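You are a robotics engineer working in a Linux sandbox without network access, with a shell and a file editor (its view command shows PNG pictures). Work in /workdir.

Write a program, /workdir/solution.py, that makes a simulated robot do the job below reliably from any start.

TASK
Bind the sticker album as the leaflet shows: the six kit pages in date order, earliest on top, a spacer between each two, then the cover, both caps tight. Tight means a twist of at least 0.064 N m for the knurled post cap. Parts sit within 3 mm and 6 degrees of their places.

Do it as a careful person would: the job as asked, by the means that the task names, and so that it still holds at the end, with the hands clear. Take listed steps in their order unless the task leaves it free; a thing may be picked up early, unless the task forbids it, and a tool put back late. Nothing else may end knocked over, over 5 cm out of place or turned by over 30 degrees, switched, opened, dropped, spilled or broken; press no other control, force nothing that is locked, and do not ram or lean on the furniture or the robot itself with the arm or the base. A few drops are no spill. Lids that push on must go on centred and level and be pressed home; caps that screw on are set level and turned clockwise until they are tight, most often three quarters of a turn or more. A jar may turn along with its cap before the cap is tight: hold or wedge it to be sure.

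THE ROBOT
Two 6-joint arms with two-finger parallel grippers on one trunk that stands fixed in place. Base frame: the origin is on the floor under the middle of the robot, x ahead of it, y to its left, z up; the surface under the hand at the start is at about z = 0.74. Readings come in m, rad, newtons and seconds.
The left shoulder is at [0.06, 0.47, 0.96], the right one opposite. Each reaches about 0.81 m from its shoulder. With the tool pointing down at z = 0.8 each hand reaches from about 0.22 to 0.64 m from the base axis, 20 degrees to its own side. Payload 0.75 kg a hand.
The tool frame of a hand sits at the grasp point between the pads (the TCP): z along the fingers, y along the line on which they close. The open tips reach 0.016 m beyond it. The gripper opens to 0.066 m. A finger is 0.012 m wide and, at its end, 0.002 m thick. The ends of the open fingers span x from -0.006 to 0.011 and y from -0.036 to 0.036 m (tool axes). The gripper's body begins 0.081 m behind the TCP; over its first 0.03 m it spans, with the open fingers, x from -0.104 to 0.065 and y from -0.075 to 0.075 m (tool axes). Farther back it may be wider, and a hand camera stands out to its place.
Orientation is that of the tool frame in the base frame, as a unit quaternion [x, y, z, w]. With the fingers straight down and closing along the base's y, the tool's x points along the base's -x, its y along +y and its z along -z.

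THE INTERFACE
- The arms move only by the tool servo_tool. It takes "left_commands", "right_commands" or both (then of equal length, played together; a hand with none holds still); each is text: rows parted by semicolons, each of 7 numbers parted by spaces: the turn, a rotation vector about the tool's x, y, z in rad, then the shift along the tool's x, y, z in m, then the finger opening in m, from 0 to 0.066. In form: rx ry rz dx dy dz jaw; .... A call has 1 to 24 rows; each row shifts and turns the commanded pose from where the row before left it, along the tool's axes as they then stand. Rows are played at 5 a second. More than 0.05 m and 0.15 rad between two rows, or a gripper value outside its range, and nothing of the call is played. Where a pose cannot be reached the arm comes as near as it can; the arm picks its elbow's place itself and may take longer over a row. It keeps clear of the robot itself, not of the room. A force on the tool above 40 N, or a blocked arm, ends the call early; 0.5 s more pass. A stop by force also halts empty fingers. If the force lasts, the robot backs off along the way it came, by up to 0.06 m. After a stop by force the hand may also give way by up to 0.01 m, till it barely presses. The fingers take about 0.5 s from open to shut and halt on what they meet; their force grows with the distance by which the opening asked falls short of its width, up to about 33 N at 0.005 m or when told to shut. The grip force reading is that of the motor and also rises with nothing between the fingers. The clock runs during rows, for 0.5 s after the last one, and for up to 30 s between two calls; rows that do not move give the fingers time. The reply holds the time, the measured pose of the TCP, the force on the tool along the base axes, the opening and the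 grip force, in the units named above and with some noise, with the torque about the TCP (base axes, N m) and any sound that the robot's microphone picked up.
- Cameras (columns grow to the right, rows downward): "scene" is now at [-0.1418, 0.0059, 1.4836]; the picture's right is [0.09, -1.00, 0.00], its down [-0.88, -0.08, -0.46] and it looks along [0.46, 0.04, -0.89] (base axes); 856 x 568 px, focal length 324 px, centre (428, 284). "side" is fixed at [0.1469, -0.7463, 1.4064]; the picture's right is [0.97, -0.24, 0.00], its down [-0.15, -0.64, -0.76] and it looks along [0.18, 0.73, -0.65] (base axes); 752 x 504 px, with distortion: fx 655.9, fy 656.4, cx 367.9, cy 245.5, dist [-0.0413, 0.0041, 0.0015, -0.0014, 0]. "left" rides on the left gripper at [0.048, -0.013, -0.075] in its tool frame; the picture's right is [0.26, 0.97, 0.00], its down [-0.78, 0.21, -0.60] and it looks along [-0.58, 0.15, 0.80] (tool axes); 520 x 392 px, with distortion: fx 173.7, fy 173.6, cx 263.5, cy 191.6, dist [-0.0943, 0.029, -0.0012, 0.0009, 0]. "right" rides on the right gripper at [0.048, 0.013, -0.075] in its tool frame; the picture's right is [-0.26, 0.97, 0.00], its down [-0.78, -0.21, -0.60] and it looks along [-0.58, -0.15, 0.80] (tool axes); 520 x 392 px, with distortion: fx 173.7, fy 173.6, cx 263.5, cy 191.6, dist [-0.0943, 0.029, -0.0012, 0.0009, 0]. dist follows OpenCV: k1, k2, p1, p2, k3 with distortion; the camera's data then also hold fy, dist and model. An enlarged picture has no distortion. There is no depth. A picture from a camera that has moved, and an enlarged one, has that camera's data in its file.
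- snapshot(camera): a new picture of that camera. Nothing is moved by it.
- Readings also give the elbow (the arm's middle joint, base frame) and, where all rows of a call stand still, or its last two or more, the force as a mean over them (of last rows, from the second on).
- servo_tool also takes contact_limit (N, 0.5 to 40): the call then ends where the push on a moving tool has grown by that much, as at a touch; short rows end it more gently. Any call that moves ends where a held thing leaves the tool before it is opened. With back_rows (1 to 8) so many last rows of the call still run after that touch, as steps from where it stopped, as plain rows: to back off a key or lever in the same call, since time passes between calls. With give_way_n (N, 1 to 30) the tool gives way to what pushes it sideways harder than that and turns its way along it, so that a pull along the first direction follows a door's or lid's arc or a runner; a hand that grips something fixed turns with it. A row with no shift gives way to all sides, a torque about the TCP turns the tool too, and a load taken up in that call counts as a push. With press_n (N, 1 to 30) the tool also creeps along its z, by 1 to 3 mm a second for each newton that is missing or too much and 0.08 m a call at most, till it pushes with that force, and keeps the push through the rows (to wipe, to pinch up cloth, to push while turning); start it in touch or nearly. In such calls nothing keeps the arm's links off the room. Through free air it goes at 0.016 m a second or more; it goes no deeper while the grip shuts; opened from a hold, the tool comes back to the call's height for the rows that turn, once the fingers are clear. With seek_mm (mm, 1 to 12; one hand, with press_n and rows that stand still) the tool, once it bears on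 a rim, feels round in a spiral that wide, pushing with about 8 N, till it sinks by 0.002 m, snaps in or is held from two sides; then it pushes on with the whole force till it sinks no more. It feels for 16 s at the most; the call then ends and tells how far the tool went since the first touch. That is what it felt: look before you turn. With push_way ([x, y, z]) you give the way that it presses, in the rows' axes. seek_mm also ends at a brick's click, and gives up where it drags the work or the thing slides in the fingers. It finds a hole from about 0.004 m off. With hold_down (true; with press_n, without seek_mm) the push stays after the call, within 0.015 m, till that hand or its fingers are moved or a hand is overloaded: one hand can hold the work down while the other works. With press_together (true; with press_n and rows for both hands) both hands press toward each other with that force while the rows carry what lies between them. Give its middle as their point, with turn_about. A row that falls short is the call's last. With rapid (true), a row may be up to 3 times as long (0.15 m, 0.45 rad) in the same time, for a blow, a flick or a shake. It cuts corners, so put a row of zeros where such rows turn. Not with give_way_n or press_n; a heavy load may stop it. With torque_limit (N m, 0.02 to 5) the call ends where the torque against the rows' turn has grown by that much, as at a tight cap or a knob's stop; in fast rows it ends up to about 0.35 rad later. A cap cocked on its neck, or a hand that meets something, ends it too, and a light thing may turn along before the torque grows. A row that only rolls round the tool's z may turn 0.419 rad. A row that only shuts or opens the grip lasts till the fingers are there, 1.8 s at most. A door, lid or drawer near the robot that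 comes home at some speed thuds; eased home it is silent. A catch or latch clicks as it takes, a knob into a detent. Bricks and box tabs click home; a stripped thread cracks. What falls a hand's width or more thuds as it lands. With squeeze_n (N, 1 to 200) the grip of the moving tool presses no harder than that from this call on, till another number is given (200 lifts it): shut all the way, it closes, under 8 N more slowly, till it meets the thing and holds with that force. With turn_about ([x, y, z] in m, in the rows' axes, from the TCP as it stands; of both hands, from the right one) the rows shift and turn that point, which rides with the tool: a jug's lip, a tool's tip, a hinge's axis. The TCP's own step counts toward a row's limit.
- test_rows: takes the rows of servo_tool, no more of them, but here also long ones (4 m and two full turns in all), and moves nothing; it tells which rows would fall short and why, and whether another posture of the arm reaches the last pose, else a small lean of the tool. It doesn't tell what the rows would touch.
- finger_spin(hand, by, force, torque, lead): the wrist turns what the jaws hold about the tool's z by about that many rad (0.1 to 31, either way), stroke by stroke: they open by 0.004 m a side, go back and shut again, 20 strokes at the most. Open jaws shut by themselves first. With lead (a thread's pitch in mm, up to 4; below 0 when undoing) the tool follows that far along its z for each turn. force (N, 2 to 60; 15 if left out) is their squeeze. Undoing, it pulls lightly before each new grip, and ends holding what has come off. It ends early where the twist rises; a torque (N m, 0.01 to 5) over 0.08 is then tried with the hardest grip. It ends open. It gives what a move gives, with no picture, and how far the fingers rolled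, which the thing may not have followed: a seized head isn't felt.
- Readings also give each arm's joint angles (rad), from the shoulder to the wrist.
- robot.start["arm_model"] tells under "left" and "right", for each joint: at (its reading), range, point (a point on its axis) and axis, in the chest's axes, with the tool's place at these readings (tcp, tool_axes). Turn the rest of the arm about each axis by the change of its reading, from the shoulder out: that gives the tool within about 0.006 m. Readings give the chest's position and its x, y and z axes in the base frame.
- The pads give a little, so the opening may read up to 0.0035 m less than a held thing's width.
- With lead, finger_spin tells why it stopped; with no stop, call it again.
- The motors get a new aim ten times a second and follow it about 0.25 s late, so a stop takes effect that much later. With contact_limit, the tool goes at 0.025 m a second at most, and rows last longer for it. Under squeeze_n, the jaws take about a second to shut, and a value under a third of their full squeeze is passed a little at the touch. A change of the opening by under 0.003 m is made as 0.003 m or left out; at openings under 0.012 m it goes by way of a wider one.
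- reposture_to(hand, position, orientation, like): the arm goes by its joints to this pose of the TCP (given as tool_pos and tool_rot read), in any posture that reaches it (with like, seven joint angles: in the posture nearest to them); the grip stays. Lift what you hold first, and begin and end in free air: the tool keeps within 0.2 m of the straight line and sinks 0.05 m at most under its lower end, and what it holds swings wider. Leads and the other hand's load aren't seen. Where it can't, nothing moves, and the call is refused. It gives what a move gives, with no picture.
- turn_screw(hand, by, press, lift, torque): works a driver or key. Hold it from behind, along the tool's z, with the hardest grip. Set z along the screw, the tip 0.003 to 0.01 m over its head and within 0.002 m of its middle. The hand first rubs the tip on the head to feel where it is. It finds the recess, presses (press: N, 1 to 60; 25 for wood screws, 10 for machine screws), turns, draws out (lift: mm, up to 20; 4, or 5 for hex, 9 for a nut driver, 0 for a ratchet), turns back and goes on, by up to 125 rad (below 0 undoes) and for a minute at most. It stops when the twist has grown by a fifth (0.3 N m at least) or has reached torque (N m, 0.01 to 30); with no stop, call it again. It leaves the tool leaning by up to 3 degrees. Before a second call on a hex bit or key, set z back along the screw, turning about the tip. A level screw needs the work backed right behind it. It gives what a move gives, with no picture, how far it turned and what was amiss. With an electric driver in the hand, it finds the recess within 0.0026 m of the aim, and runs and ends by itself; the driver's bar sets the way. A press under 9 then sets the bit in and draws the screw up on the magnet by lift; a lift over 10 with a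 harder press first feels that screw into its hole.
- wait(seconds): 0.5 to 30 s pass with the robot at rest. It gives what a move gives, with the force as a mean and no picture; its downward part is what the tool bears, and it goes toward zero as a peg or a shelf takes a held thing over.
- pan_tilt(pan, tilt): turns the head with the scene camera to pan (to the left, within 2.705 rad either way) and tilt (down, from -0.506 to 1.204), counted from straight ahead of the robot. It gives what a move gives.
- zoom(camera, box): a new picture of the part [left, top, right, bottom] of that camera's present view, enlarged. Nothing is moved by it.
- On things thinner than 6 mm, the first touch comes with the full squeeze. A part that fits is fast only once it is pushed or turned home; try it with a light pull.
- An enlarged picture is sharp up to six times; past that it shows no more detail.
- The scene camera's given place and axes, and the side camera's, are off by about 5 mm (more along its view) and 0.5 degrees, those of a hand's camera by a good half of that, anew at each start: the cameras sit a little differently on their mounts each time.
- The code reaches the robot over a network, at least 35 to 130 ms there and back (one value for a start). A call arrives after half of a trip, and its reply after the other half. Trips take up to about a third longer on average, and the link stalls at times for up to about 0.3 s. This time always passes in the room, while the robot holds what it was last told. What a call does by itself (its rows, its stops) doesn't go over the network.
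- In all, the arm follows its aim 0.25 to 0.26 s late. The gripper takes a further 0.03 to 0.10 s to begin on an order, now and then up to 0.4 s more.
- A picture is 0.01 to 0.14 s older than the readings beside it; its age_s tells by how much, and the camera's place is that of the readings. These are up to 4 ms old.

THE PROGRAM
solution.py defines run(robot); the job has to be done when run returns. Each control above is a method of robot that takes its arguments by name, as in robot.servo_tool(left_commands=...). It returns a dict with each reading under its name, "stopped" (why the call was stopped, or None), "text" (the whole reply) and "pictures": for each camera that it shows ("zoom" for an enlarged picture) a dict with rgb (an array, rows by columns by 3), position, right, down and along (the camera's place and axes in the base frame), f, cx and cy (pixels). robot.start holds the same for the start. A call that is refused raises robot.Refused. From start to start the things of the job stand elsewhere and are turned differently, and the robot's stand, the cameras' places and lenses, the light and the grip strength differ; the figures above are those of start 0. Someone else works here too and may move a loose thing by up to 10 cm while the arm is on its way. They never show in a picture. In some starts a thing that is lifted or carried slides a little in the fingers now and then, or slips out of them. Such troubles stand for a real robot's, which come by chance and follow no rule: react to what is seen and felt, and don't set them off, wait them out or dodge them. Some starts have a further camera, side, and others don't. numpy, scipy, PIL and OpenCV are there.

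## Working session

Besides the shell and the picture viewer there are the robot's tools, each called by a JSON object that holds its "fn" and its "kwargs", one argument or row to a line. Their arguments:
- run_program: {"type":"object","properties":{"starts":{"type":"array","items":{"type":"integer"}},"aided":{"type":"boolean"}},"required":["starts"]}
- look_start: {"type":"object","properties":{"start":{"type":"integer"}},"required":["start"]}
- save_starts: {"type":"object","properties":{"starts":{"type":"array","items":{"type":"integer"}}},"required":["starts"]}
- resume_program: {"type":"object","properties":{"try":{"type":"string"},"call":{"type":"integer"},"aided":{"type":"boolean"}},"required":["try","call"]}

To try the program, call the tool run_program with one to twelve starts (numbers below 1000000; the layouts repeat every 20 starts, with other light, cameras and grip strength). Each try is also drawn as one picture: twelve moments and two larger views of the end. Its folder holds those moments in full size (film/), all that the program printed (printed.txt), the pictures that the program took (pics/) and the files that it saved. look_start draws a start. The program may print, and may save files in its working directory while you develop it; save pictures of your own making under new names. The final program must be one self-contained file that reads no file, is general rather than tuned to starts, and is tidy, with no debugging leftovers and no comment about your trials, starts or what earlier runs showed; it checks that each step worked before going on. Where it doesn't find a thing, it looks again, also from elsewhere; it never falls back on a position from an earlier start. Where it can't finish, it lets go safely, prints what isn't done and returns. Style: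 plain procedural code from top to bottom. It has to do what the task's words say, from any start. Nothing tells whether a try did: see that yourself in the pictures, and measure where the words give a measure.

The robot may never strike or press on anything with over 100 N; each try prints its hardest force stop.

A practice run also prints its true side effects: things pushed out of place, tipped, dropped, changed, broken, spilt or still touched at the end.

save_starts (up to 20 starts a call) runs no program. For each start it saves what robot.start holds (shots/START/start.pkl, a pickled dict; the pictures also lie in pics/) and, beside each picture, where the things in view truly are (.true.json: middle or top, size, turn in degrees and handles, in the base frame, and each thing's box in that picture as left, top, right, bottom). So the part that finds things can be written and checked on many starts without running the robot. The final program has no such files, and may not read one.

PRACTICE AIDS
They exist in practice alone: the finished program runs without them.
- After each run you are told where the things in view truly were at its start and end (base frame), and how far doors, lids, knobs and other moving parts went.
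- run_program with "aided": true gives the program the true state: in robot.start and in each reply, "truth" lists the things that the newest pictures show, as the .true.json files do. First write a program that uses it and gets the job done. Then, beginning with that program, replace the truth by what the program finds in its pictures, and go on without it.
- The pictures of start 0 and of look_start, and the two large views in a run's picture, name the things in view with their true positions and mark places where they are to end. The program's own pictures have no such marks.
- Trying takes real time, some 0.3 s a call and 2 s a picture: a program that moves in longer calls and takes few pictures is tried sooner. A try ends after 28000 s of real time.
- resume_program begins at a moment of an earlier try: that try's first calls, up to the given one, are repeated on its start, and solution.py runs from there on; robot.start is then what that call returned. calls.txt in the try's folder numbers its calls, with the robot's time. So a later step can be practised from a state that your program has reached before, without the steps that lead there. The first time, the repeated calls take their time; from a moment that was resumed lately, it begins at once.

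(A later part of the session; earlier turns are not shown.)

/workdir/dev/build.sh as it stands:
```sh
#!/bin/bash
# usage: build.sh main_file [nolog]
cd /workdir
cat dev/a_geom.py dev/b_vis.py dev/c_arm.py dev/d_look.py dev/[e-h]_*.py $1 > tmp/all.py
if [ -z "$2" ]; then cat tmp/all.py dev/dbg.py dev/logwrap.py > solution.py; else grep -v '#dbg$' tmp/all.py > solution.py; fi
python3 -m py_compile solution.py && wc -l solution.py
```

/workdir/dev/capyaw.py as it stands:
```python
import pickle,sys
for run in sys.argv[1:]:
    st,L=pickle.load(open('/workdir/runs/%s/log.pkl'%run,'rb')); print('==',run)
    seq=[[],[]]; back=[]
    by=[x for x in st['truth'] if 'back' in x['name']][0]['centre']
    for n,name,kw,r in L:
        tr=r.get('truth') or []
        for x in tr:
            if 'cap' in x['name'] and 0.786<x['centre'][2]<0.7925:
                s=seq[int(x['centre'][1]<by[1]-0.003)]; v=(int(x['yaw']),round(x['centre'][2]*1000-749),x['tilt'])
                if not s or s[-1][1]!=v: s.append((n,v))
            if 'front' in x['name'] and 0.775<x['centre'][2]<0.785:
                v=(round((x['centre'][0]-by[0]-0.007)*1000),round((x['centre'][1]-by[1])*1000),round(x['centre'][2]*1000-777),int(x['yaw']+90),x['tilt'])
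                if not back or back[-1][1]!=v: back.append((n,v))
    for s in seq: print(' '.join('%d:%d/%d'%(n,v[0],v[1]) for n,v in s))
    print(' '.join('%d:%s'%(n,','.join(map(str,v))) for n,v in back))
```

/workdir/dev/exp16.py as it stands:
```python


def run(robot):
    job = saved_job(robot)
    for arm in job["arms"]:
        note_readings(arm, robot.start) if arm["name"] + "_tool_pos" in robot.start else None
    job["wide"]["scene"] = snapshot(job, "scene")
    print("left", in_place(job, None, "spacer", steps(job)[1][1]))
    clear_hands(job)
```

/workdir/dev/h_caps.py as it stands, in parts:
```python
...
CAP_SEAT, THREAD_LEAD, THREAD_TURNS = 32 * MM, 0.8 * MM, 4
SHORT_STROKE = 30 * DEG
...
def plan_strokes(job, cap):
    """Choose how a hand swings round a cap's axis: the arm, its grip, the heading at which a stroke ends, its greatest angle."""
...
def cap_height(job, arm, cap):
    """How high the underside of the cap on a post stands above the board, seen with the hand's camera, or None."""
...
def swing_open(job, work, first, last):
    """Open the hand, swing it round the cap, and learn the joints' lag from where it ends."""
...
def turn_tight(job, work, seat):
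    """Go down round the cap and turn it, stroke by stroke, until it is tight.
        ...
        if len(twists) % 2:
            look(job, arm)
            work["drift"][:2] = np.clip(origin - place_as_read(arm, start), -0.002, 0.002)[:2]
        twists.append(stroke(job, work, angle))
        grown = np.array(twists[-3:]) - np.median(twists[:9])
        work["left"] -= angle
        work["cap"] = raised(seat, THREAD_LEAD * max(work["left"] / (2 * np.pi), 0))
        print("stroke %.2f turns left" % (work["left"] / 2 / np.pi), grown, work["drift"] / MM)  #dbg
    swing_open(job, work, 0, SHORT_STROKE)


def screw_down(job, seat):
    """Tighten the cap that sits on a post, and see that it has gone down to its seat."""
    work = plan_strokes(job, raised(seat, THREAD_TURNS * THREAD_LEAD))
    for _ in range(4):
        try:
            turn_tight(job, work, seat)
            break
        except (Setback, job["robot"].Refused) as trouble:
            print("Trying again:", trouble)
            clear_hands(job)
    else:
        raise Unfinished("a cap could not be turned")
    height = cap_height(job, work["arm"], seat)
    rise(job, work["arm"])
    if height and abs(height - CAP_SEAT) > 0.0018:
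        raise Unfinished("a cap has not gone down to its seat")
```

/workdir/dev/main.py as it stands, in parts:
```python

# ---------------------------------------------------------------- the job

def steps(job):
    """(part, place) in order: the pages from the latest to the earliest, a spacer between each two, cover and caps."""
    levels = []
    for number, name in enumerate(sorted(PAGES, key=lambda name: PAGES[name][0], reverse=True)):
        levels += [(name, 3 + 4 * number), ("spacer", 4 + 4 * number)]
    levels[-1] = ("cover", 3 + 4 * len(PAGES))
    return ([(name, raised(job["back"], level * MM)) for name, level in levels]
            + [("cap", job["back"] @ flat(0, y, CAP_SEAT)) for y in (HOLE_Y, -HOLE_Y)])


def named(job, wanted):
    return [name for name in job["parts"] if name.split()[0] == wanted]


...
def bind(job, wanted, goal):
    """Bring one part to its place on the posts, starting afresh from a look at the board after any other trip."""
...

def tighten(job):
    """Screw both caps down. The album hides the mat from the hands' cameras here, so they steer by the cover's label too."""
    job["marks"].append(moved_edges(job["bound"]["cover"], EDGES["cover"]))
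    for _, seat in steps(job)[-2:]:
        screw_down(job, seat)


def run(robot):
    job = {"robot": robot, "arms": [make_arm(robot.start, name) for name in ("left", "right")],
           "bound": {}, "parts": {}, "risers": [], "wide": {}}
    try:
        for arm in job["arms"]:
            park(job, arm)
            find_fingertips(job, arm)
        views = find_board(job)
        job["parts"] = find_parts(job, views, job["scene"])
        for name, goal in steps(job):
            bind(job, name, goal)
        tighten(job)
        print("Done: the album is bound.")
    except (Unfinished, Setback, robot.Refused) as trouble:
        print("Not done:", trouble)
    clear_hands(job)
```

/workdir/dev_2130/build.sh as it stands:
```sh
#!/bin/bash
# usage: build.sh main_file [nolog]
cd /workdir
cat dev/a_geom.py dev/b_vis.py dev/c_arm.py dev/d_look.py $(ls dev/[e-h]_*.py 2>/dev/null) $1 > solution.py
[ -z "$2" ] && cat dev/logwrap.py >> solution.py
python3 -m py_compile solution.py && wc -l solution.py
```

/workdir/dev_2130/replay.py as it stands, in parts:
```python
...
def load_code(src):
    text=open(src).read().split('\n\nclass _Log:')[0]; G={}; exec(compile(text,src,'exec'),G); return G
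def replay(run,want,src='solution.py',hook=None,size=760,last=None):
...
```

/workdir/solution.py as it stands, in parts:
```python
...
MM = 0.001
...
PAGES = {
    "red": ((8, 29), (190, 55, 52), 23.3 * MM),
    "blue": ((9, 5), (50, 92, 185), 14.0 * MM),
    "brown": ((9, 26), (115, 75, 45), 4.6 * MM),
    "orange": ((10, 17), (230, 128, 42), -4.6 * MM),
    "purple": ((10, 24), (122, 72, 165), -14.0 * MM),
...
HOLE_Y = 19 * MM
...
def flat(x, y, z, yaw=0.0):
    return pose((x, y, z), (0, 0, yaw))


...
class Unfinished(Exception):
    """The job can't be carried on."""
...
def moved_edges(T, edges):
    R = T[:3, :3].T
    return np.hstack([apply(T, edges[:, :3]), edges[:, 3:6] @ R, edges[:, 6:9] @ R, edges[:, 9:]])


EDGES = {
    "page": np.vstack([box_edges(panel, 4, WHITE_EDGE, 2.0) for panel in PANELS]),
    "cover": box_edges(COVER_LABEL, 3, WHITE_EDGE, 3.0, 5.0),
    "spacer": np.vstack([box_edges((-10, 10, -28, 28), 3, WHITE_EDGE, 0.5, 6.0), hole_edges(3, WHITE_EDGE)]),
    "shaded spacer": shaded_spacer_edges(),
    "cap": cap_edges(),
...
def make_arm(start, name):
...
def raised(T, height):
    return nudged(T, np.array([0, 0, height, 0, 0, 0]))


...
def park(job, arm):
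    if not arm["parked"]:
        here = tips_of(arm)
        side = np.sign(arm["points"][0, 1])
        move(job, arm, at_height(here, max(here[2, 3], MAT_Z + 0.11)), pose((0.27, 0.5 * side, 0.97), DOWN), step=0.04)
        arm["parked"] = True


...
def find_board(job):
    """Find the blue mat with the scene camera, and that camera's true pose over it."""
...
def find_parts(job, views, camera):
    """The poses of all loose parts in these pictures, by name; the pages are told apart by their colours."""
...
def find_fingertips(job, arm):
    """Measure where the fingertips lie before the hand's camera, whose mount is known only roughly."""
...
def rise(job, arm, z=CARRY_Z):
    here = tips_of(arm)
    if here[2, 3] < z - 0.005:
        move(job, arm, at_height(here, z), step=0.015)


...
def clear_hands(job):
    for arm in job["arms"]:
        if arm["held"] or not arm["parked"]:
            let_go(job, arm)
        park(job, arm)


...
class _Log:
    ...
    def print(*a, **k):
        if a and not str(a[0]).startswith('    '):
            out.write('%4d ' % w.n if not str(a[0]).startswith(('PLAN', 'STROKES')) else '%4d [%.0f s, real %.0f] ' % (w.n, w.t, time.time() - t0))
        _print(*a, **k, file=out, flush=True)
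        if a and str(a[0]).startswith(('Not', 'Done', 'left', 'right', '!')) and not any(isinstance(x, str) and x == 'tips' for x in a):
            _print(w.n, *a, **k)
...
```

```bash
cd /workdir; python3 dev/capyaw.py 030_start35 | tail -1 | fold -w 200 | cut -c1-200 | head -30; grep -E "STROKES|^ *[0-9]+ stroke" runs/030_start35/debug.txt | cut -c1-120 | head -70
```

```text
763:-1,0,0,0,0 897:0,0,0,0,0 898:-1,0,0,0,0 899:-3,-1,0,0,0 901:-2,-1,0,0,0 909:-2,0,0,0,0 910:-1,0,0,0,0 912:-3,0,0,0,0 913:-3,-1,0,0,0 914:-2,0,0,0,0 917:-3,-1,0,0,0 918:-2,-1,0,0,0 921:-3,-1,0,0,0 
922:-4,-1,0,0,0 923:-3,-1,0,0,0 924:-2,-1,0,0,0 925:-4,-1,0,0,0 926:-4,-2,0,-1,0 927:-3,-1,0,0,0 928:-2,-1,0,0,0 931:-4,-1,0,0,0 932:-3,-1,0,0,0 934:-5,-2,0,0,0 936:-4,-2,0,0,0 937:-3,-1,0,0,0 939:-4,
-2,0,0,0 940:-5,-2,0,0,0 941:-4,-1,0,0,0 942:-3,-1,0,0,0 943:-5,-2,0,0,0 945:-4,-2,0,0,0 946:-3,-1,0,0,0 948:-5,-2,0,0,0 950:-4,-1,0,0,0 951:-3,-1,0,0,0 953:-4,-2,0,0,0 954:-3,-1,0,0,0 958:-4,-2,0,0,0
 959:-3,-1,0,0,0 961:-4,-1,0,0,0 962:-5,-2,0,0,0 963:-4,-1,0,0,0 964:-3,-1,0,0,0 966:-4,-1,0,0,0 967:-4,-2,0,0,0 968:-4,-1,0,0,0 969:-3,-1,0,0,0 970:-5,-2,0,0,0 973:-4,-2,0,0,0 975:-5,-2,0,0,0 976:-6,
-2,0,0,0 977:-4,-1,0,0,0 978:-3,-1,-1,0,0 979:-5,-1,-1,0,0 980:-5,-2,0,-1,0 981:-4,-1,0,0,0 982:-3,-3,-1,0,0 984:-5,-2,0,0,0 986:-5,-2,-1,0,0 987:-4,-3,-1,0,0 988:-5,-3,0,0,0 989:-5,-3,-1,0,0 991:-5,-
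3,0,0,0 1010:-6,-3,0,0,0 1011:-5,-3,0,0,0 1015:-5,-4,0,0,0 1018:-6,-4,0,0,0 1021:-5,-4,0,0,0 1023:-7,-3,0,0,0 1036:-7,-4,0,0,0 1037:-8,-3,0,0,0 1042:-8,-4,0,0,0 1045:-9,-4,0,-1,0 1046:-8,-4,0,0,0 1052
:-7,-4,3,0,2 1053:-7,-4,0,0,0 1054:-9,-4,0,-1,0 1055:-9,-4,0,0,0 1061:-8,-4,3,0,2 1062:-9,-4,0,-1,0 1063:-11,-4,0,-1,0 1064:-10,-4,0,0,0 1069:-9,-4,0,0,0 1070:-9,-4,1,0,1 1071:-9,-4,0,0,0 1072:-10,-4,
0,0,0 1074:-9,-4,0,0,0 1075:-10,-4,0,0,0 1077:-9,-3,0,-1,0 1078:-10,-3,0,-1,0 1084:-9,-4,0,0,0 1086:-9,-3,0,-1,1 1087:-10,-3,0,-1,0
 883 [997 s, real 1685] STROKES right pitch 40 from 75 to -5 worst 0.9
 900 stroke 3.78 turns left [0.] [0. 0. 0.]
 905 stroke 3.56 turns left [ 0.02 -0.02] [-0.16  0.51  0.  ]
 909 stroke 3.33 turns left [ 0.02 -0.02  0.  ] [-0.16  0.51  0.  ]
 914 stroke 3.11 turns left [-0.01  0.01 -0.03] [-0.39 -0.15  0.  ]
 918 stroke 2.89 turns left [ 0.   -0.04  0.01] [-0.39 -0.15  0.  ]
 923 stroke 2.67 turns left [-0.03  0.02 -0.04] [0.17 0.11 0.  ]
 927 stroke 2.44 turns left [ 0.03 -0.03  0.  ] [0.17 0.11 0.  ]
 932 stroke 2.22 turns left [-0.03 -0.    0.01] [0.81 0.06 0.  ]
 936 stroke 2.00 turns left [ 0.    0.01 -0.02] [0.81 0.06 0.  ]
 941 stroke 1.78 turns left [ 0.01 -0.02 -0.02] [1.31 1.07 0.  ]
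 945 stroke 1.56 turns left [-0.02 -0.02 -0.01] [1.31 1.07 0.  ]
 950 stroke 1.33 turns left [-0.02 -0.01 -0.04] [1.13 0.89 0.  ]
 954 stroke 1.11 turns left [-0.01 -0.04 -0.02] [1.13 0.89 0.  ]
 959 stroke 0.89 turns left [-0.04 -0.02 -0.01] [1.5  0.67 0.  ]
 963 stroke 0.67 turns left [-0.02 -0.01 -0.01] [1.5  0.67 0.  ]
 968 stroke 0.44 turns left [-0.01 -0.01 -0.05] [1.69 0.64 0.  ]
 972 stroke 0.22 turns left [-0.01 -0.05 -0.02] [1.69 0.64 0.  ]
 977 stroke 0.04 turns left [-0.05 -0.02  0.09] [1.96 1.39 0.  ]
 981 stroke -0.04 turns left [-0.02  0.09  0.09] [1.96 1.39 0.  ]
 986 stroke -0.12 turns left [0.09 0.09 0.09] [2. 2. 0.]
 990 stroke -0.21 turns left [0.09 0.09 0.06] [2. 2. 0.]
 994 [1177 s, real 3118] STROKES right pitch 36 from 80 to -15 worst 0.5
1011 stroke 3.74 turns left [0.] [0. 0. 0.]
1016 stroke 3.47 turns left [ 0.01 -0.01] [-0.14  0.21  0.  ]
1020 stroke 3.21 turns left [ 0.   -0.03  0.05] [-0.14  0.21  0.  ]
1025 stroke 2.94 turns left [-0.05  0.04  0.01] [-0.24  0.47  0.  ]
1029 stroke 2.68 turns left [0.02 0.   0.  ] [-0.24  0.47  0.  ]
1034 stroke 2.42 turns left [ 0.01  0.01 -0.  ] [1.05 0.22 0.  ]
1038 stroke 2.15 turns left [ 0.   -0.01  0.  ] [1.05 0.22 0.  ]
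1043 stroke 1.89 turns left [-0.    0.01 -0.  ] [2.   0.12 0.  ]
1047 stroke 1.63 turns left [ 0.   -0.01  0.06] [2.   0.12 0.  ]
1052 stroke 1.36 turns left [-0.01  0.06 -0.01] [2.   0.92 0.  ]
1056 stroke 1.10 turns left [ 0.06 -0.01  0.  ] [2.   0.92 0.  ]
1061 stroke 0.83 turns left [-0.01  0.   -0.04] [2.   0.92 0.  ]
1065 stroke 0.57 turns left [ 0.   -0.04 -0.02] [2.   0.92 0.  ]
1070 stroke 0.31 turns left [-0.04 -0.02  0.02] [2.   1.57 0.  ]
1074 stroke 0.04 turns left [-0.02  0.02  0.03] [2.   1.57 0.  ]
1079 stroke -0.04 turns left [0.02 0.03 0.1 ] [2.   1.53 0.  ]
1083 stroke -0.12 turns left [0.03 0.1  0.08] [2.   1.53 0.  ]
1088 stroke -0.21 turns left [0.1  0.08 0.09] [2.   1.27 0.  ]
```

```bash
cd /workdir; grep -H -E "^ *[0-9]+ +cap [01]\." runs/030_*/debug.txt runs/02[6-9]*/debug.txt | cut -c1-120; cat dev/plan_test.py; cat dev/sum.py
```

```text
runs/030_start30/debug.txt: 624   cap 1.00 [-0.14  0.46 34.95  0.08  0.25 -0.  ]
runs/030_start30/debug.txt: 667   cap 0.84 [ 0.28  0.44 34.9  -0.01  0.14  0.  ]
runs/030_start30/debug.txt: 760   cap 0.78 [-0.26 -1.35 31.9   0.01 -0.3  -0.  ]
runs/030_start30/debug.txt: 843   cap 0.86 [-0.09  0.81 32.37 -0.14 -0.41 -0.  ]
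runs/030_start35/debug.txt: 825   cap 0.97 [-0.39  0.18 35.44 -0.01  0.16 -0.  ]
runs/030_start35/debug.txt: 883   cap 0.97 [-0.02  0.5  35.   -0.09  0.21 -0.  ]
runs/030_start35/debug.txt: 993   cap 0.84 [-1.28 -0.28 31.84 -0.21 -0.26  0.  ]
runs/030_start35/debug.txt:1091   cap 0.92 [-0.4  -0.76 32.02  0.2  -0.6  -0.  ]
import sys,pickle,time,json; sys.path.insert(0,'dev')
import replay,util; G=replay.load_code('solution.py'); globals().update(G)
def make(k):
    st=pickle.load(open('shots/%d/start.pkl'%k,'rb')); t=json.load(open('shots/%d/pics/000_scene.true.json'%k))
    t=t if isinstance(t,list) else t.get('things',t)
    bx,by=[x for x in t if 'board' in x['name']][0]['centre'][:2]
    W={n:flat(bx+.129,by+y,.757) for n,y in zip(['brown','green','red','orange','purple','blue','cover'],[.308,.22,.132,.044,-.22,-.308,-.132])}
    for i,y in enumerate([.3,.21,.12,-.21,-.3]): W['spacer %d'%i]=flat(bx-.1,by+y,.757)
    job=dict(arms=[make_arm(st,n) for n in('left','right')],board=flat(bx,by,.749),back=flat(bx+.129,by-.044,.749),bound={},risers=list(W.items()))
    for i,x in enumerate([x for x in t if 'cap' in x['name']]): W['cap %d'%i]=flat(*x['centre'][:2],.749)
    for a in job['arms']: a['misses']={'take':0,'thread':0}
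    job['parts']=W; return job
if __name__=='__main__':
  for k in map(int,sys.argv[1:]):
    job=make(k); out=[]; G['print']=lambda *a: out.append(' '.join(str(x) for x in a[1:]).replace('array','').replace('direct','').replace('cost ','c').replace('pitch ','p').replace('spacer ','s').replace('left','L').replace('right','R'))
    def bind(job,wanted,goal):
        for _ in range(3):
            names=[n for n in job['parts'] if n.split()[0]==wanted]
            try: name,arm,T,grip,target,direct=plan_carry(job,names,goal)
            except Unfinished as e: out.append('!!!'+str(e)); return
            if direct: del job['parts'][name]; job['bound'][name if name in PAGES else name+' b']=goal; return
            job['parts'][name]=target
    t=time.time(); [bind(job,*s) for s in G['steps'](job)]; print(k,job['board'][:2,3],'%.1fs'%(time.time()-t),' | '.join(out))
"""sum.py RUN...: short account of a run's debug.txt"""
import sys,re
for run in sys.argv[1:]:
    print('==',run); cur=''
    for l in open(f'/workdir/runs/{run}/debug.txt'):
        l=l.rstrip(); w=l.split()
        if len(w)<2: continue
        if 'PLAN' in l or 'STROKES' in l:
            print(cur); cur=re.sub(r'\s+',' ',l).replace('PLAN ','').replace('array','').replace('direct yaws','->').replace(' s, real','/')+' :'
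        elif w[1]=='lined' and w[2]=='False': cur+=' l'
        elif w[1]=='TAP': cur+=' T'
        elif w[1]=='over': cur+=' o'
        elif w[1]=='lying' and float([x for x in w if re.fullmatch(r'[01]\.\d\d',x)][0])<0.7: cur+=' LYING'+[x for x in w if re.fullmatch(r'[01]\.\d\d',x)][0]
        elif w[1]=='grip' and float(w[2])<0.65: cur+=' GRIP%s@%s'%(w[2],w[0])
        elif w[1]=='look' and float(w[3])<=0.3: cur+=' LOOK%s@%s'%(w[3],w[0])
        elif w[1]=='SEATED': cur+=' '+re.sub(r'\s+',' ',' '.join(w[3:]))
        elif w[1]=='cap' and w[2]!='score' and len(w)<12: cur+=' cap '+' '.join(w[2:7])
        elif w[1]=='stroke': cur+=' %s:%s'%(w[2],re.search(r'\[(.*?)\]',l).group(1).split()[-1])
        elif w[1] in('Trying','Not','Done:','!') or 'stopped' in l or w[0]=='END': cur+=' !! '+l[:150]
    print(cur)
```

```bash
cd /workdir; python3 - <<'EOF'
import re
p='dev/main.py'; s=open(p).read()
old=s[s.index('def steps(job):'):s.index('def named(job, wanted):')]
new='''LATEST_FIRST = sorted(PAGES, key=lambda name: PAGES[name][0], reverse=True)
ORDER = [name for page in LATEST_FIRST for name in (page, "spacer")][:-1] + ["cover", "cap", "cap"]


def places(job):
    """Where each part of ORDER is to end. A spacer lies on a page's 1 mm hinge strip; the two are 4 mm thick together."""
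    levels = [3 + 4 * number + strip for number in range(len(PAGES)) for strip in (0, 1)][:-1] + [3 + 4 * len(PAGES)]
    return [raised(job["back"], level * MM) for level in levels] + [job["back"] @ flat(0, y, CAP_SEAT) for y in (HOLE_Y, -HOLE_Y)]


'''
s=s.replace(old,new)
old=s[s.index('def tighten(job):'):]
new='''def tighten(job):
    """Screw both caps down. The album hides the mat from the hands' cameras here, so they steer by the cover's label too."""
    job["marks"].append(moved_edges(job["bound"]["cover"], EDGES["cover"]))
    heights = [screw_down(job, seat) for seat in places(job)[-2:]]
    if any(height and abs(height - CAP_SEAT) > 0.0018 for height in heights):
        raise Unfinished("a cap is hard to turn but has not gone down to its seat")


def run(robot):
    job = {"robot": robot, "arms": [make_arm(robot.start, name) for name in ("left", "right")],
           "bound": {}, "parts": {}, "risers": [], "wide": {}}
    try:
        for arm in job["arms"]:
            park(job, arm)
            find_fingertips(job, arm)
        views = find_board(job)
        job["parts"] = find_parts(job, views, job["scene"])
        for name, goal in zip(ORDER, places(job)):
            bind(job, name, goal)
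        tighten(job)
        print("Done: the album is bound.")
    except (Unfinished, Setback, robot.Refused) as trouble:
        print("Stopped:", trouble)
        print("Not done:", ", ".join(["putting on " + name for name in ORDER[len(job["bound"]):]] + ["tightening the caps"]))
    try:
        clear_hands(job)
    except (Setback, robot.Refused) as trouble:
        print("Not done: parking the arms, because", trouble)
'''
s=s.replace(old,new)
s=s.replace('\n\n# ---------------------------------------------------------------- the job','\n\n# ---------------------------------------------------------------- the job')
open(p,'w').write(s)

p='dev/h_caps.py'; s=open(p).read()
old=s[s.index('def screw_down(job, seat):'):]
new='''def screw_down(job, seat):
    """Tighten the cap that sits on a post. Gives the height at which it is then seen, or None."""
    work = plan_strokes(job, raised(seat, THREAD_TURNS * THREAD_LEAD))
    for _ in range(4):
        try:
            turn_tight(job, work, seat)
            height = cap_height(job, work["arm"], seat)
            rise(job, work["arm"])
            return height
        except (Setback, job["robot"].Refused) as trouble:
            print("Trying again:", trouble)
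            clear_hands(job)
    raise Unfinished("a cap could not be turned")
'''
s=s.replace(old,new)
s=s.replace('''    swing_open(job, work, 0, SHORT_STROKE)
''','''    print("A cap is tight: the twist has grown by %.3f N m." % grown.mean())
    swing_open(job, work, 0, SHORT_STROKE)
''')
open(p,'w').write(s)
for f in ['b_vis','c_arm','d_look','e_hand','f_plan','g_stack','h_caps','main']:
    p=f'dev/{f}.py'; s=open(p).read().strip('\n')
    open(p,'w').write('\n\n'+s+'\n')
p='dev/plan_test.py'; s=open(p).read()
s=s.replace("for s in G['steps'](job)]","for s in zip(G['ORDER'],G['places'](job))]")
s=s.replace("""['centre'][:2]
    W=""","""['centre'][:2]
    import os; dx,dy=eval(os.environ.get('SHIFT','0,0')); bx+=dx; by+=dy
    W=""").replace("flat(*x['centre'][:2],.749)","flat(x['centre'][0]+dx,x['centre'][1]+dy,.749)")
open(p,'w').write(s)
EOF
grep -n "steps(" dev/[a-h]_*.py dev/main.py; dev/build.sh dev/main.py; python3 - <<'EOF'
import sys; sys.path.insert(0,'/workdir/dev'); import replay
G=replay.load_code('/workdir/solution.py'); 
print([(n,round(T[2,3]*1000)) for n,T in zip(G['ORDER'],G['places']({'back':G['flat'](0,0,0)}))])
EOF
SHIFT=0,0.05 python3 dev/plan_test.py 0 15 | cut -c1-900; SHIFT=0,0.10 python3 dev/plan_test.py 15 | cut -c1-900; python3 dev/plan_test.py 18 14 | cut -c1-900
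```

```text
1657 solution.py
[('green', 3), ('spacer', 4), ('purple', 7), ('spacer', 8), ('orange', 11), ('spacer', 12), ('brown', 15), ('spacer', 16), ('blue', 19), ('spacer', 20), ('red', 23), ('cover', 27), ('cap', 32), ('cap', 32)]
0 [0.39 0.03] 4.5s green L c2.0 x -100 p15  yaws 0 0 d 574 | s3 R c14.6 x -3 p24  yaws 0 0 d 588 | purple R c0.6 x -70 p15  yaws 0 0 d 568 | s4 R c15.3 x 0 p9 (([-0.09,  0.04,  0.  ]), 90) | s4 R c3.7 x -3 p30  yaws 90 0 d 576 | orange L c1.5 x -85 p21  yaws 0 0 d 570 | s1 L c15.5 x 0 p6 (([-0.06,  0.02,  0.  ]), 0) | s1 R c4.0 x -3 p30  yaws 0 0 d 576 | brown L c3.0 x -100 p15  yaws 0 0 d 574 | s2 L c15.6 x 0 p9 (([-0.06,  0.02,  0.  ]), 0) | s2 R c4.0 x -3 p30  yaws 0 0 d 576 | blue R c0.6 x -70 p15  yaws 0 0 d 568 | s0 L c15.7 x 0 p3 (([-0.06,  0.02,  0.  ]), 0) | s0 R c4.1 x -3 p30  yaws 0 0 d 576 | red L c1.5 x -85 p21  yaws 0 0 d 570 | cover R c0.8 x -65 p18  yaws 0 0 d 564 | cap 1 L c1.9 x 2 p27  yaws -90 -45 d 561 | cap 0 R c1.2 x 2 p21  yaws 90 45 d 562
15 [ 0.49 -0.02] 13.2s green L c12.9 x -70 p9 (([-0.06,  0.04,  0.  ]), 0) | green R c1.6 x -85 p21  yaws 0 0 d 570 | s2 L c16.2 x 0 p9 (([-0.1 ,  0.12,  0.01]), 20) | s2 R c8.1 x -3 p45  yaws 20 0 d 574 | purple R c1.3 x -85 p21  yaws 0 0 d 570 | s0 L c15.7 x 0 p9 (([-0.1 ,  0.12,  0.01]), 20) | s0 R c7.7 x -3 p45  yaws 20 0 d 574 | orange R c8.0 x -115 p39  yaws 0 0 d 511 | s1 L c15.7 x 0 p9 (([-0.1 ,  0.12,  0.01]), 20) | s1 R c7.7 x -3 p45  yaws 20 0 d 574 | brown L c12.9 x -70 p9 (([-0.06,  0.04,  0.  ]), 0) | brown R c1.6 x -85 p21  yaws 0 0 d 570 | s3 R c16.2 x 0 p9 (([-0.1 , -0.21,  0.01]), -30) | s3 R c8.0 x -3 p45  yaws -30 0 d 574 | blue R c1.5 x -85 p21  yaws 0 0 d 570 | s4 R c16.1 x 0 p9 (([-0.1 , -0.21,  0.01]), -30) | s4 R c7.9 x -3 p45  yaws -30 0 d 574 | red L c13.2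 x -70 p15 (([-0.06,  0.04,  0.  ]), 0) | red R c1.6 x -85 p21  yaws 0 0 d 570 | cover R c1.6 x -80 p24  ya
18 [0.49 0.08] 13.0s green L c3.6 x -100 p24  yaws 0 0 d 573 | s3 R c31.0 x 0 p9 (([-0.1 , -0.21,  0.01]), -20) | s3 L c22.9 x -3 p48  yaws -20 0 d 589 | purple R c14.2 x -70 p12 (([-0.05, -0.16,  0.  ]), -20) | purple L c2.6 x -85 p30  yaws -20 0 d 570 | s4 R c30.0 x 0 p9 (([-0.1 , -0.21,  0.01]), -20) | s4 L c22.1 x -3 p48  yaws -20 0 d 589 | orange L c2.6 x -85 p30  yaws 0 0 d 570 | s2 L c29.7 x 0 p9 (([-0.1 ,  0.12,  0.01]), 30) | s2 L c21.4 x -3 p48  yaws 30 0 d 589 | brown L c4.9 x -115 p21  yaws 0 0 d 571 | s0 L c29.2 x 0 p6 (([-0.1 ,  0.12,  0.01]), 30) | s0 L c21.0 x -3 p48  yaws 30 0 d 589 | blue R c14.2 x -70 p9 (([-0.05, -0.16,  0.  ]), -20) | blue L c2.7 x -85 p30  yaws -20 0 d 570 | s1 L c28.9 x 0 p9 (([-0.1 ,  0.12,  0.01]), 30) | s1 L c20.6 x -3 p48  yaws 30 0 d 589 | red L c2.9 x -100 p24  yaws 0 0 d 573 | cover R c16.3 x -80 p24 (([-0.05, -0.13,  0.  ]), 0) | cover L c3
14 [0.44 0.03] 10.3s green L c5.8 x -115 p24  yaws 0 0 d 575 | s4 R c20.4 x 0 p9 (([-0.1 , -0.3 ,  0.01]), -60) | s4 R c11.0 x -3 p45  yaws -60 0 d 579 | purple R c1.7 x -85 p24  yaws 0 0 d 569 | s3 R c20.1 x 0 p9 (([-0.1 , -0.3 ,  0.01]), -60) | s3 R c10.6 x -3 p45  yaws -60 0 d 579 | orange L c3.6 x -100 p30  yaws 0 0 d 572 | s2 L c22.8 x 0 p9 (([-0.1 ,  0.12,  0.01]), 50) | s2 R c13.6 x -3 p42  yaws 50 0 d 584 | brown L c9.1 x -115 p24  yaws 0 0 d 575 | s1 L c22.6 x 0 p9 (([-0.1 ,  0.12,  0.01]), 50) | s1 R c13.4 x -3 p42  yaws 50 0 d 584 | blue R c2.3 x -100 p18  yaws 0 0 d 573 | s0 L c22.4 x 0 p6 (([-0.1 ,  0.12,  0.01]), 50) | s0 R c13.2 x -3 p42  yaws 50 0 d 584 | red L c4.2 x -100 p30  yaws 0 0 d 572 | cover R c2.0 x -80 p24  yaws 0 0 d 572 | cap 1 L c3.7 x 3 p36  yaws -15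 -45 d 569 | cap 0 R c2.7 x 3 p30  yaws 90 45 d 569Traceback (most recent call last):
  File "/workdir/dev/plan_test.py", line 24, in <module>
    t=time.time(); [bind(job,*s) for s in zip(G['ORDER'],G['places'](job))]; print(k,job['board'][:2,3],'%.1fs'%(time.time()-t),' | '.join(out))
                    ~~~~^^^^^^^^
  File "/workdir/dev/plan_test.py", line 20, in bind
    try: name,arm,T,grip,target,direct=plan_carry(job,names,goal)
                                       ~~~~~~~~~~^^^^^^^^^^^^^^^^
  File "solution.py", line 1076, in plan_carry
    raise Setback("the %s lies out of reach" % names[0])
Setback: the spacer 0 lies out of reach
```

{"fn": "run_program", "kwargs": {
  "starts": [38,34],
  "aided": true
}}

```text
start 38: the program ran to its end; ended at 1430 s after 1153 calls; force stops 0; side effects: none; picture: runs/034_start38/film.png
truly, at the start (base frame, m): green winter kit page middle [0.541, 0.3, 0.759], turned -90.0 degrees; spacer strip middle [0.39, 0.38, 0.758], turned -90.0 degrees; purple moon kit page middle [0.541, -0.14, 0.759], turned -90.0 degrees; spacer strip middle [0.39, 0.29, 0.758], turned -90.0 degrees; orange pumpkin kit page middle [0.541, 0.124, 0.759], turned -90.0 degrees; spacer strip middle [0.39, 0.2, 0.758], turned -90.0 degrees; brown acorn kit page middle [0.541, 0.388, 0.759], turned -90.0 degrees; spacer strip middle [0.39, -0.13, 0.758], turned -90.0 degrees; blue school kit page middle [0.541, -0.228, 0.759], turned -90.0 degrees; spacer strip middle [0.39, -0.22, 0.758], turned -90.0 degrees; red apple kit page middle [0.541, 0.212, 0.759], turned -90.0 degrees; album front cover middle [0.547, -0.052, 0.757], turned -90.0 degrees; knurled post cap middle [0.385, 0.071, 0.756], turned 90.0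 degrees; knurled post cap middle [0.385, 0.001, 0.756], turned 90.0 degrees; album board middle [0.49, 0.08, 0.748], turned -90.0 degrees; album back cover middle [0.54, 0.036, 0.769], turned -90.0 degrees
truly, at the end (base frame, m): green winter kit page middle [0.493, 0.078, 0.754], turned -87.0 degrees; spacer strip middle [0.571, 0.082, 0.759], turned -87.0 degrees; purple moon kit page middle [0.493, 0.078, 0.758], turned -87.0 degrees; spacer strip middle [0.571, 0.082, 0.763], turned -87.0 degrees; orange pumpkin kit page middle [0.493, 0.078, 0.762], turned -87.0 degrees; spacer strip middle [0.571, 0.082, 0.754], turned -87.0 degrees; brown acorn kit page middle [0.493, 0.078, 0.766], turned -87.0 degrees; spacer strip middle [0.571, 0.082, 0.767], turned -87.0 degrees; blue school kit page middle [0.493, 0.078, 0.77], turned -87.0 degrees; spacer strip middle [0.571, 0.083, 0.771], turned -87.0 degrees; red apple kit page middle [0.493, 0.079, 0.775], turned -87.0 degrees; album front cover middle [0.499, 0.079, 0.777], turned -87.0 degrees; knurled post cap middle [0.571, 0.063, 0.788], turned 101.0 degrees; knurled post cap middle [0.569, 0.101, 0.788], turned 56.0 degrees
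390 left arm stopped: stopped in row 5 (left hand): the held thing left the tool; the commanded pose is now the measured one
1153 Not done: tightening the caps

start 34: the program ran to its end; ended at 1327 s after 1068 calls; force stops 0; side effects: none; picture: runs/034_start34/film.png
truly, at the start (base frame, m): green winter kit page middle [0.491, 0.25, 0.759], turned -90.0 degrees; spacer strip middle [0.34, 0.33, 0.758], turned -90.0 degrees; purple moon kit page middle [0.491, -0.19, 0.759], turned -90.0 degrees; spacer strip middle [0.34, 0.24, 0.758], turned -90.0 degrees; orange pumpkin kit page middle [0.491, 0.074, 0.759], turned -90.0 degrees; spacer strip middle [0.34, 0.15, 0.758], turned -90.0 degrees; brown acorn kit page middle [0.491, 0.338, 0.759], turned -90.0 degrees; spacer strip middle [0.34, -0.18, 0.758], turned -90.0 degrees; blue school kit page middle [0.491, -0.278, 0.759], turned -90.0 degrees; spacer strip middle [0.34, -0.27, 0.758], turned -90.0 degrees; red apple kit page middle [0.491, 0.162, 0.759], turned -90.0 degrees; album front cover middle [0.497, -0.102, 0.757], turned -90.0 degrees; knurled post cap middle [0.364, 0.012, 0.756], turned -49.0 degrees; knurled post cap middle [0.349, -0.05, 0.756], turned -134.0 degrees; album board middle [0.44, 0.03, 0.748], turned -90.0 degrees; album back cover middle [0.49, -0.014, 0.769], turned -90.0 degrees
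truly, at the end (base frame, m): green winter kit page middle [0.488, -0.013, 0.754], turned -90.0 degrees; spacer strip middle [0.566, -0.013, 0.767], turned -90.0 degrees; purple moon kit page middle [0.488, -0.013, 0.758], turned -90.0 degrees; spacer strip middle [0.566, -0.013, 0.771], turned -90.0 degrees; orange pumpkin kit page middle [0.488, -0.013, 0.762], turned -90.0 degrees; spacer strip middle [0.566, -0.013, 0.763], turned -90.0 degrees; brown acorn kit page middle [0.488, -0.013, 0.766], turned -90.0 degrees; spacer strip middle [0.566, -0.013, 0.759], turned -90.0 degrees; blue school kit page middle [0.488, -0.013, 0.77], turned -90.0 degrees; spacer strip middle [0.566, -0.013, 0.754], turned -90.0 degrees; red apple kit page middle [0.487, -0.013, 0.775], turned -90.0 degrees; album front cover middle [0.493, -0.013, 0.777], turned -90.0 degrees; knurled post cap middle [0.566, 0.006, 0.788], turned -96.0 degrees; knurled post cap middle [0.566, -0.032, 0.788], turned -66.0 degrees
515 right arm stopped: stopped in row 1 (right hand): the held thing left the tool; the commanded pose is now the measured one
1066 Done: the album is bound.
```

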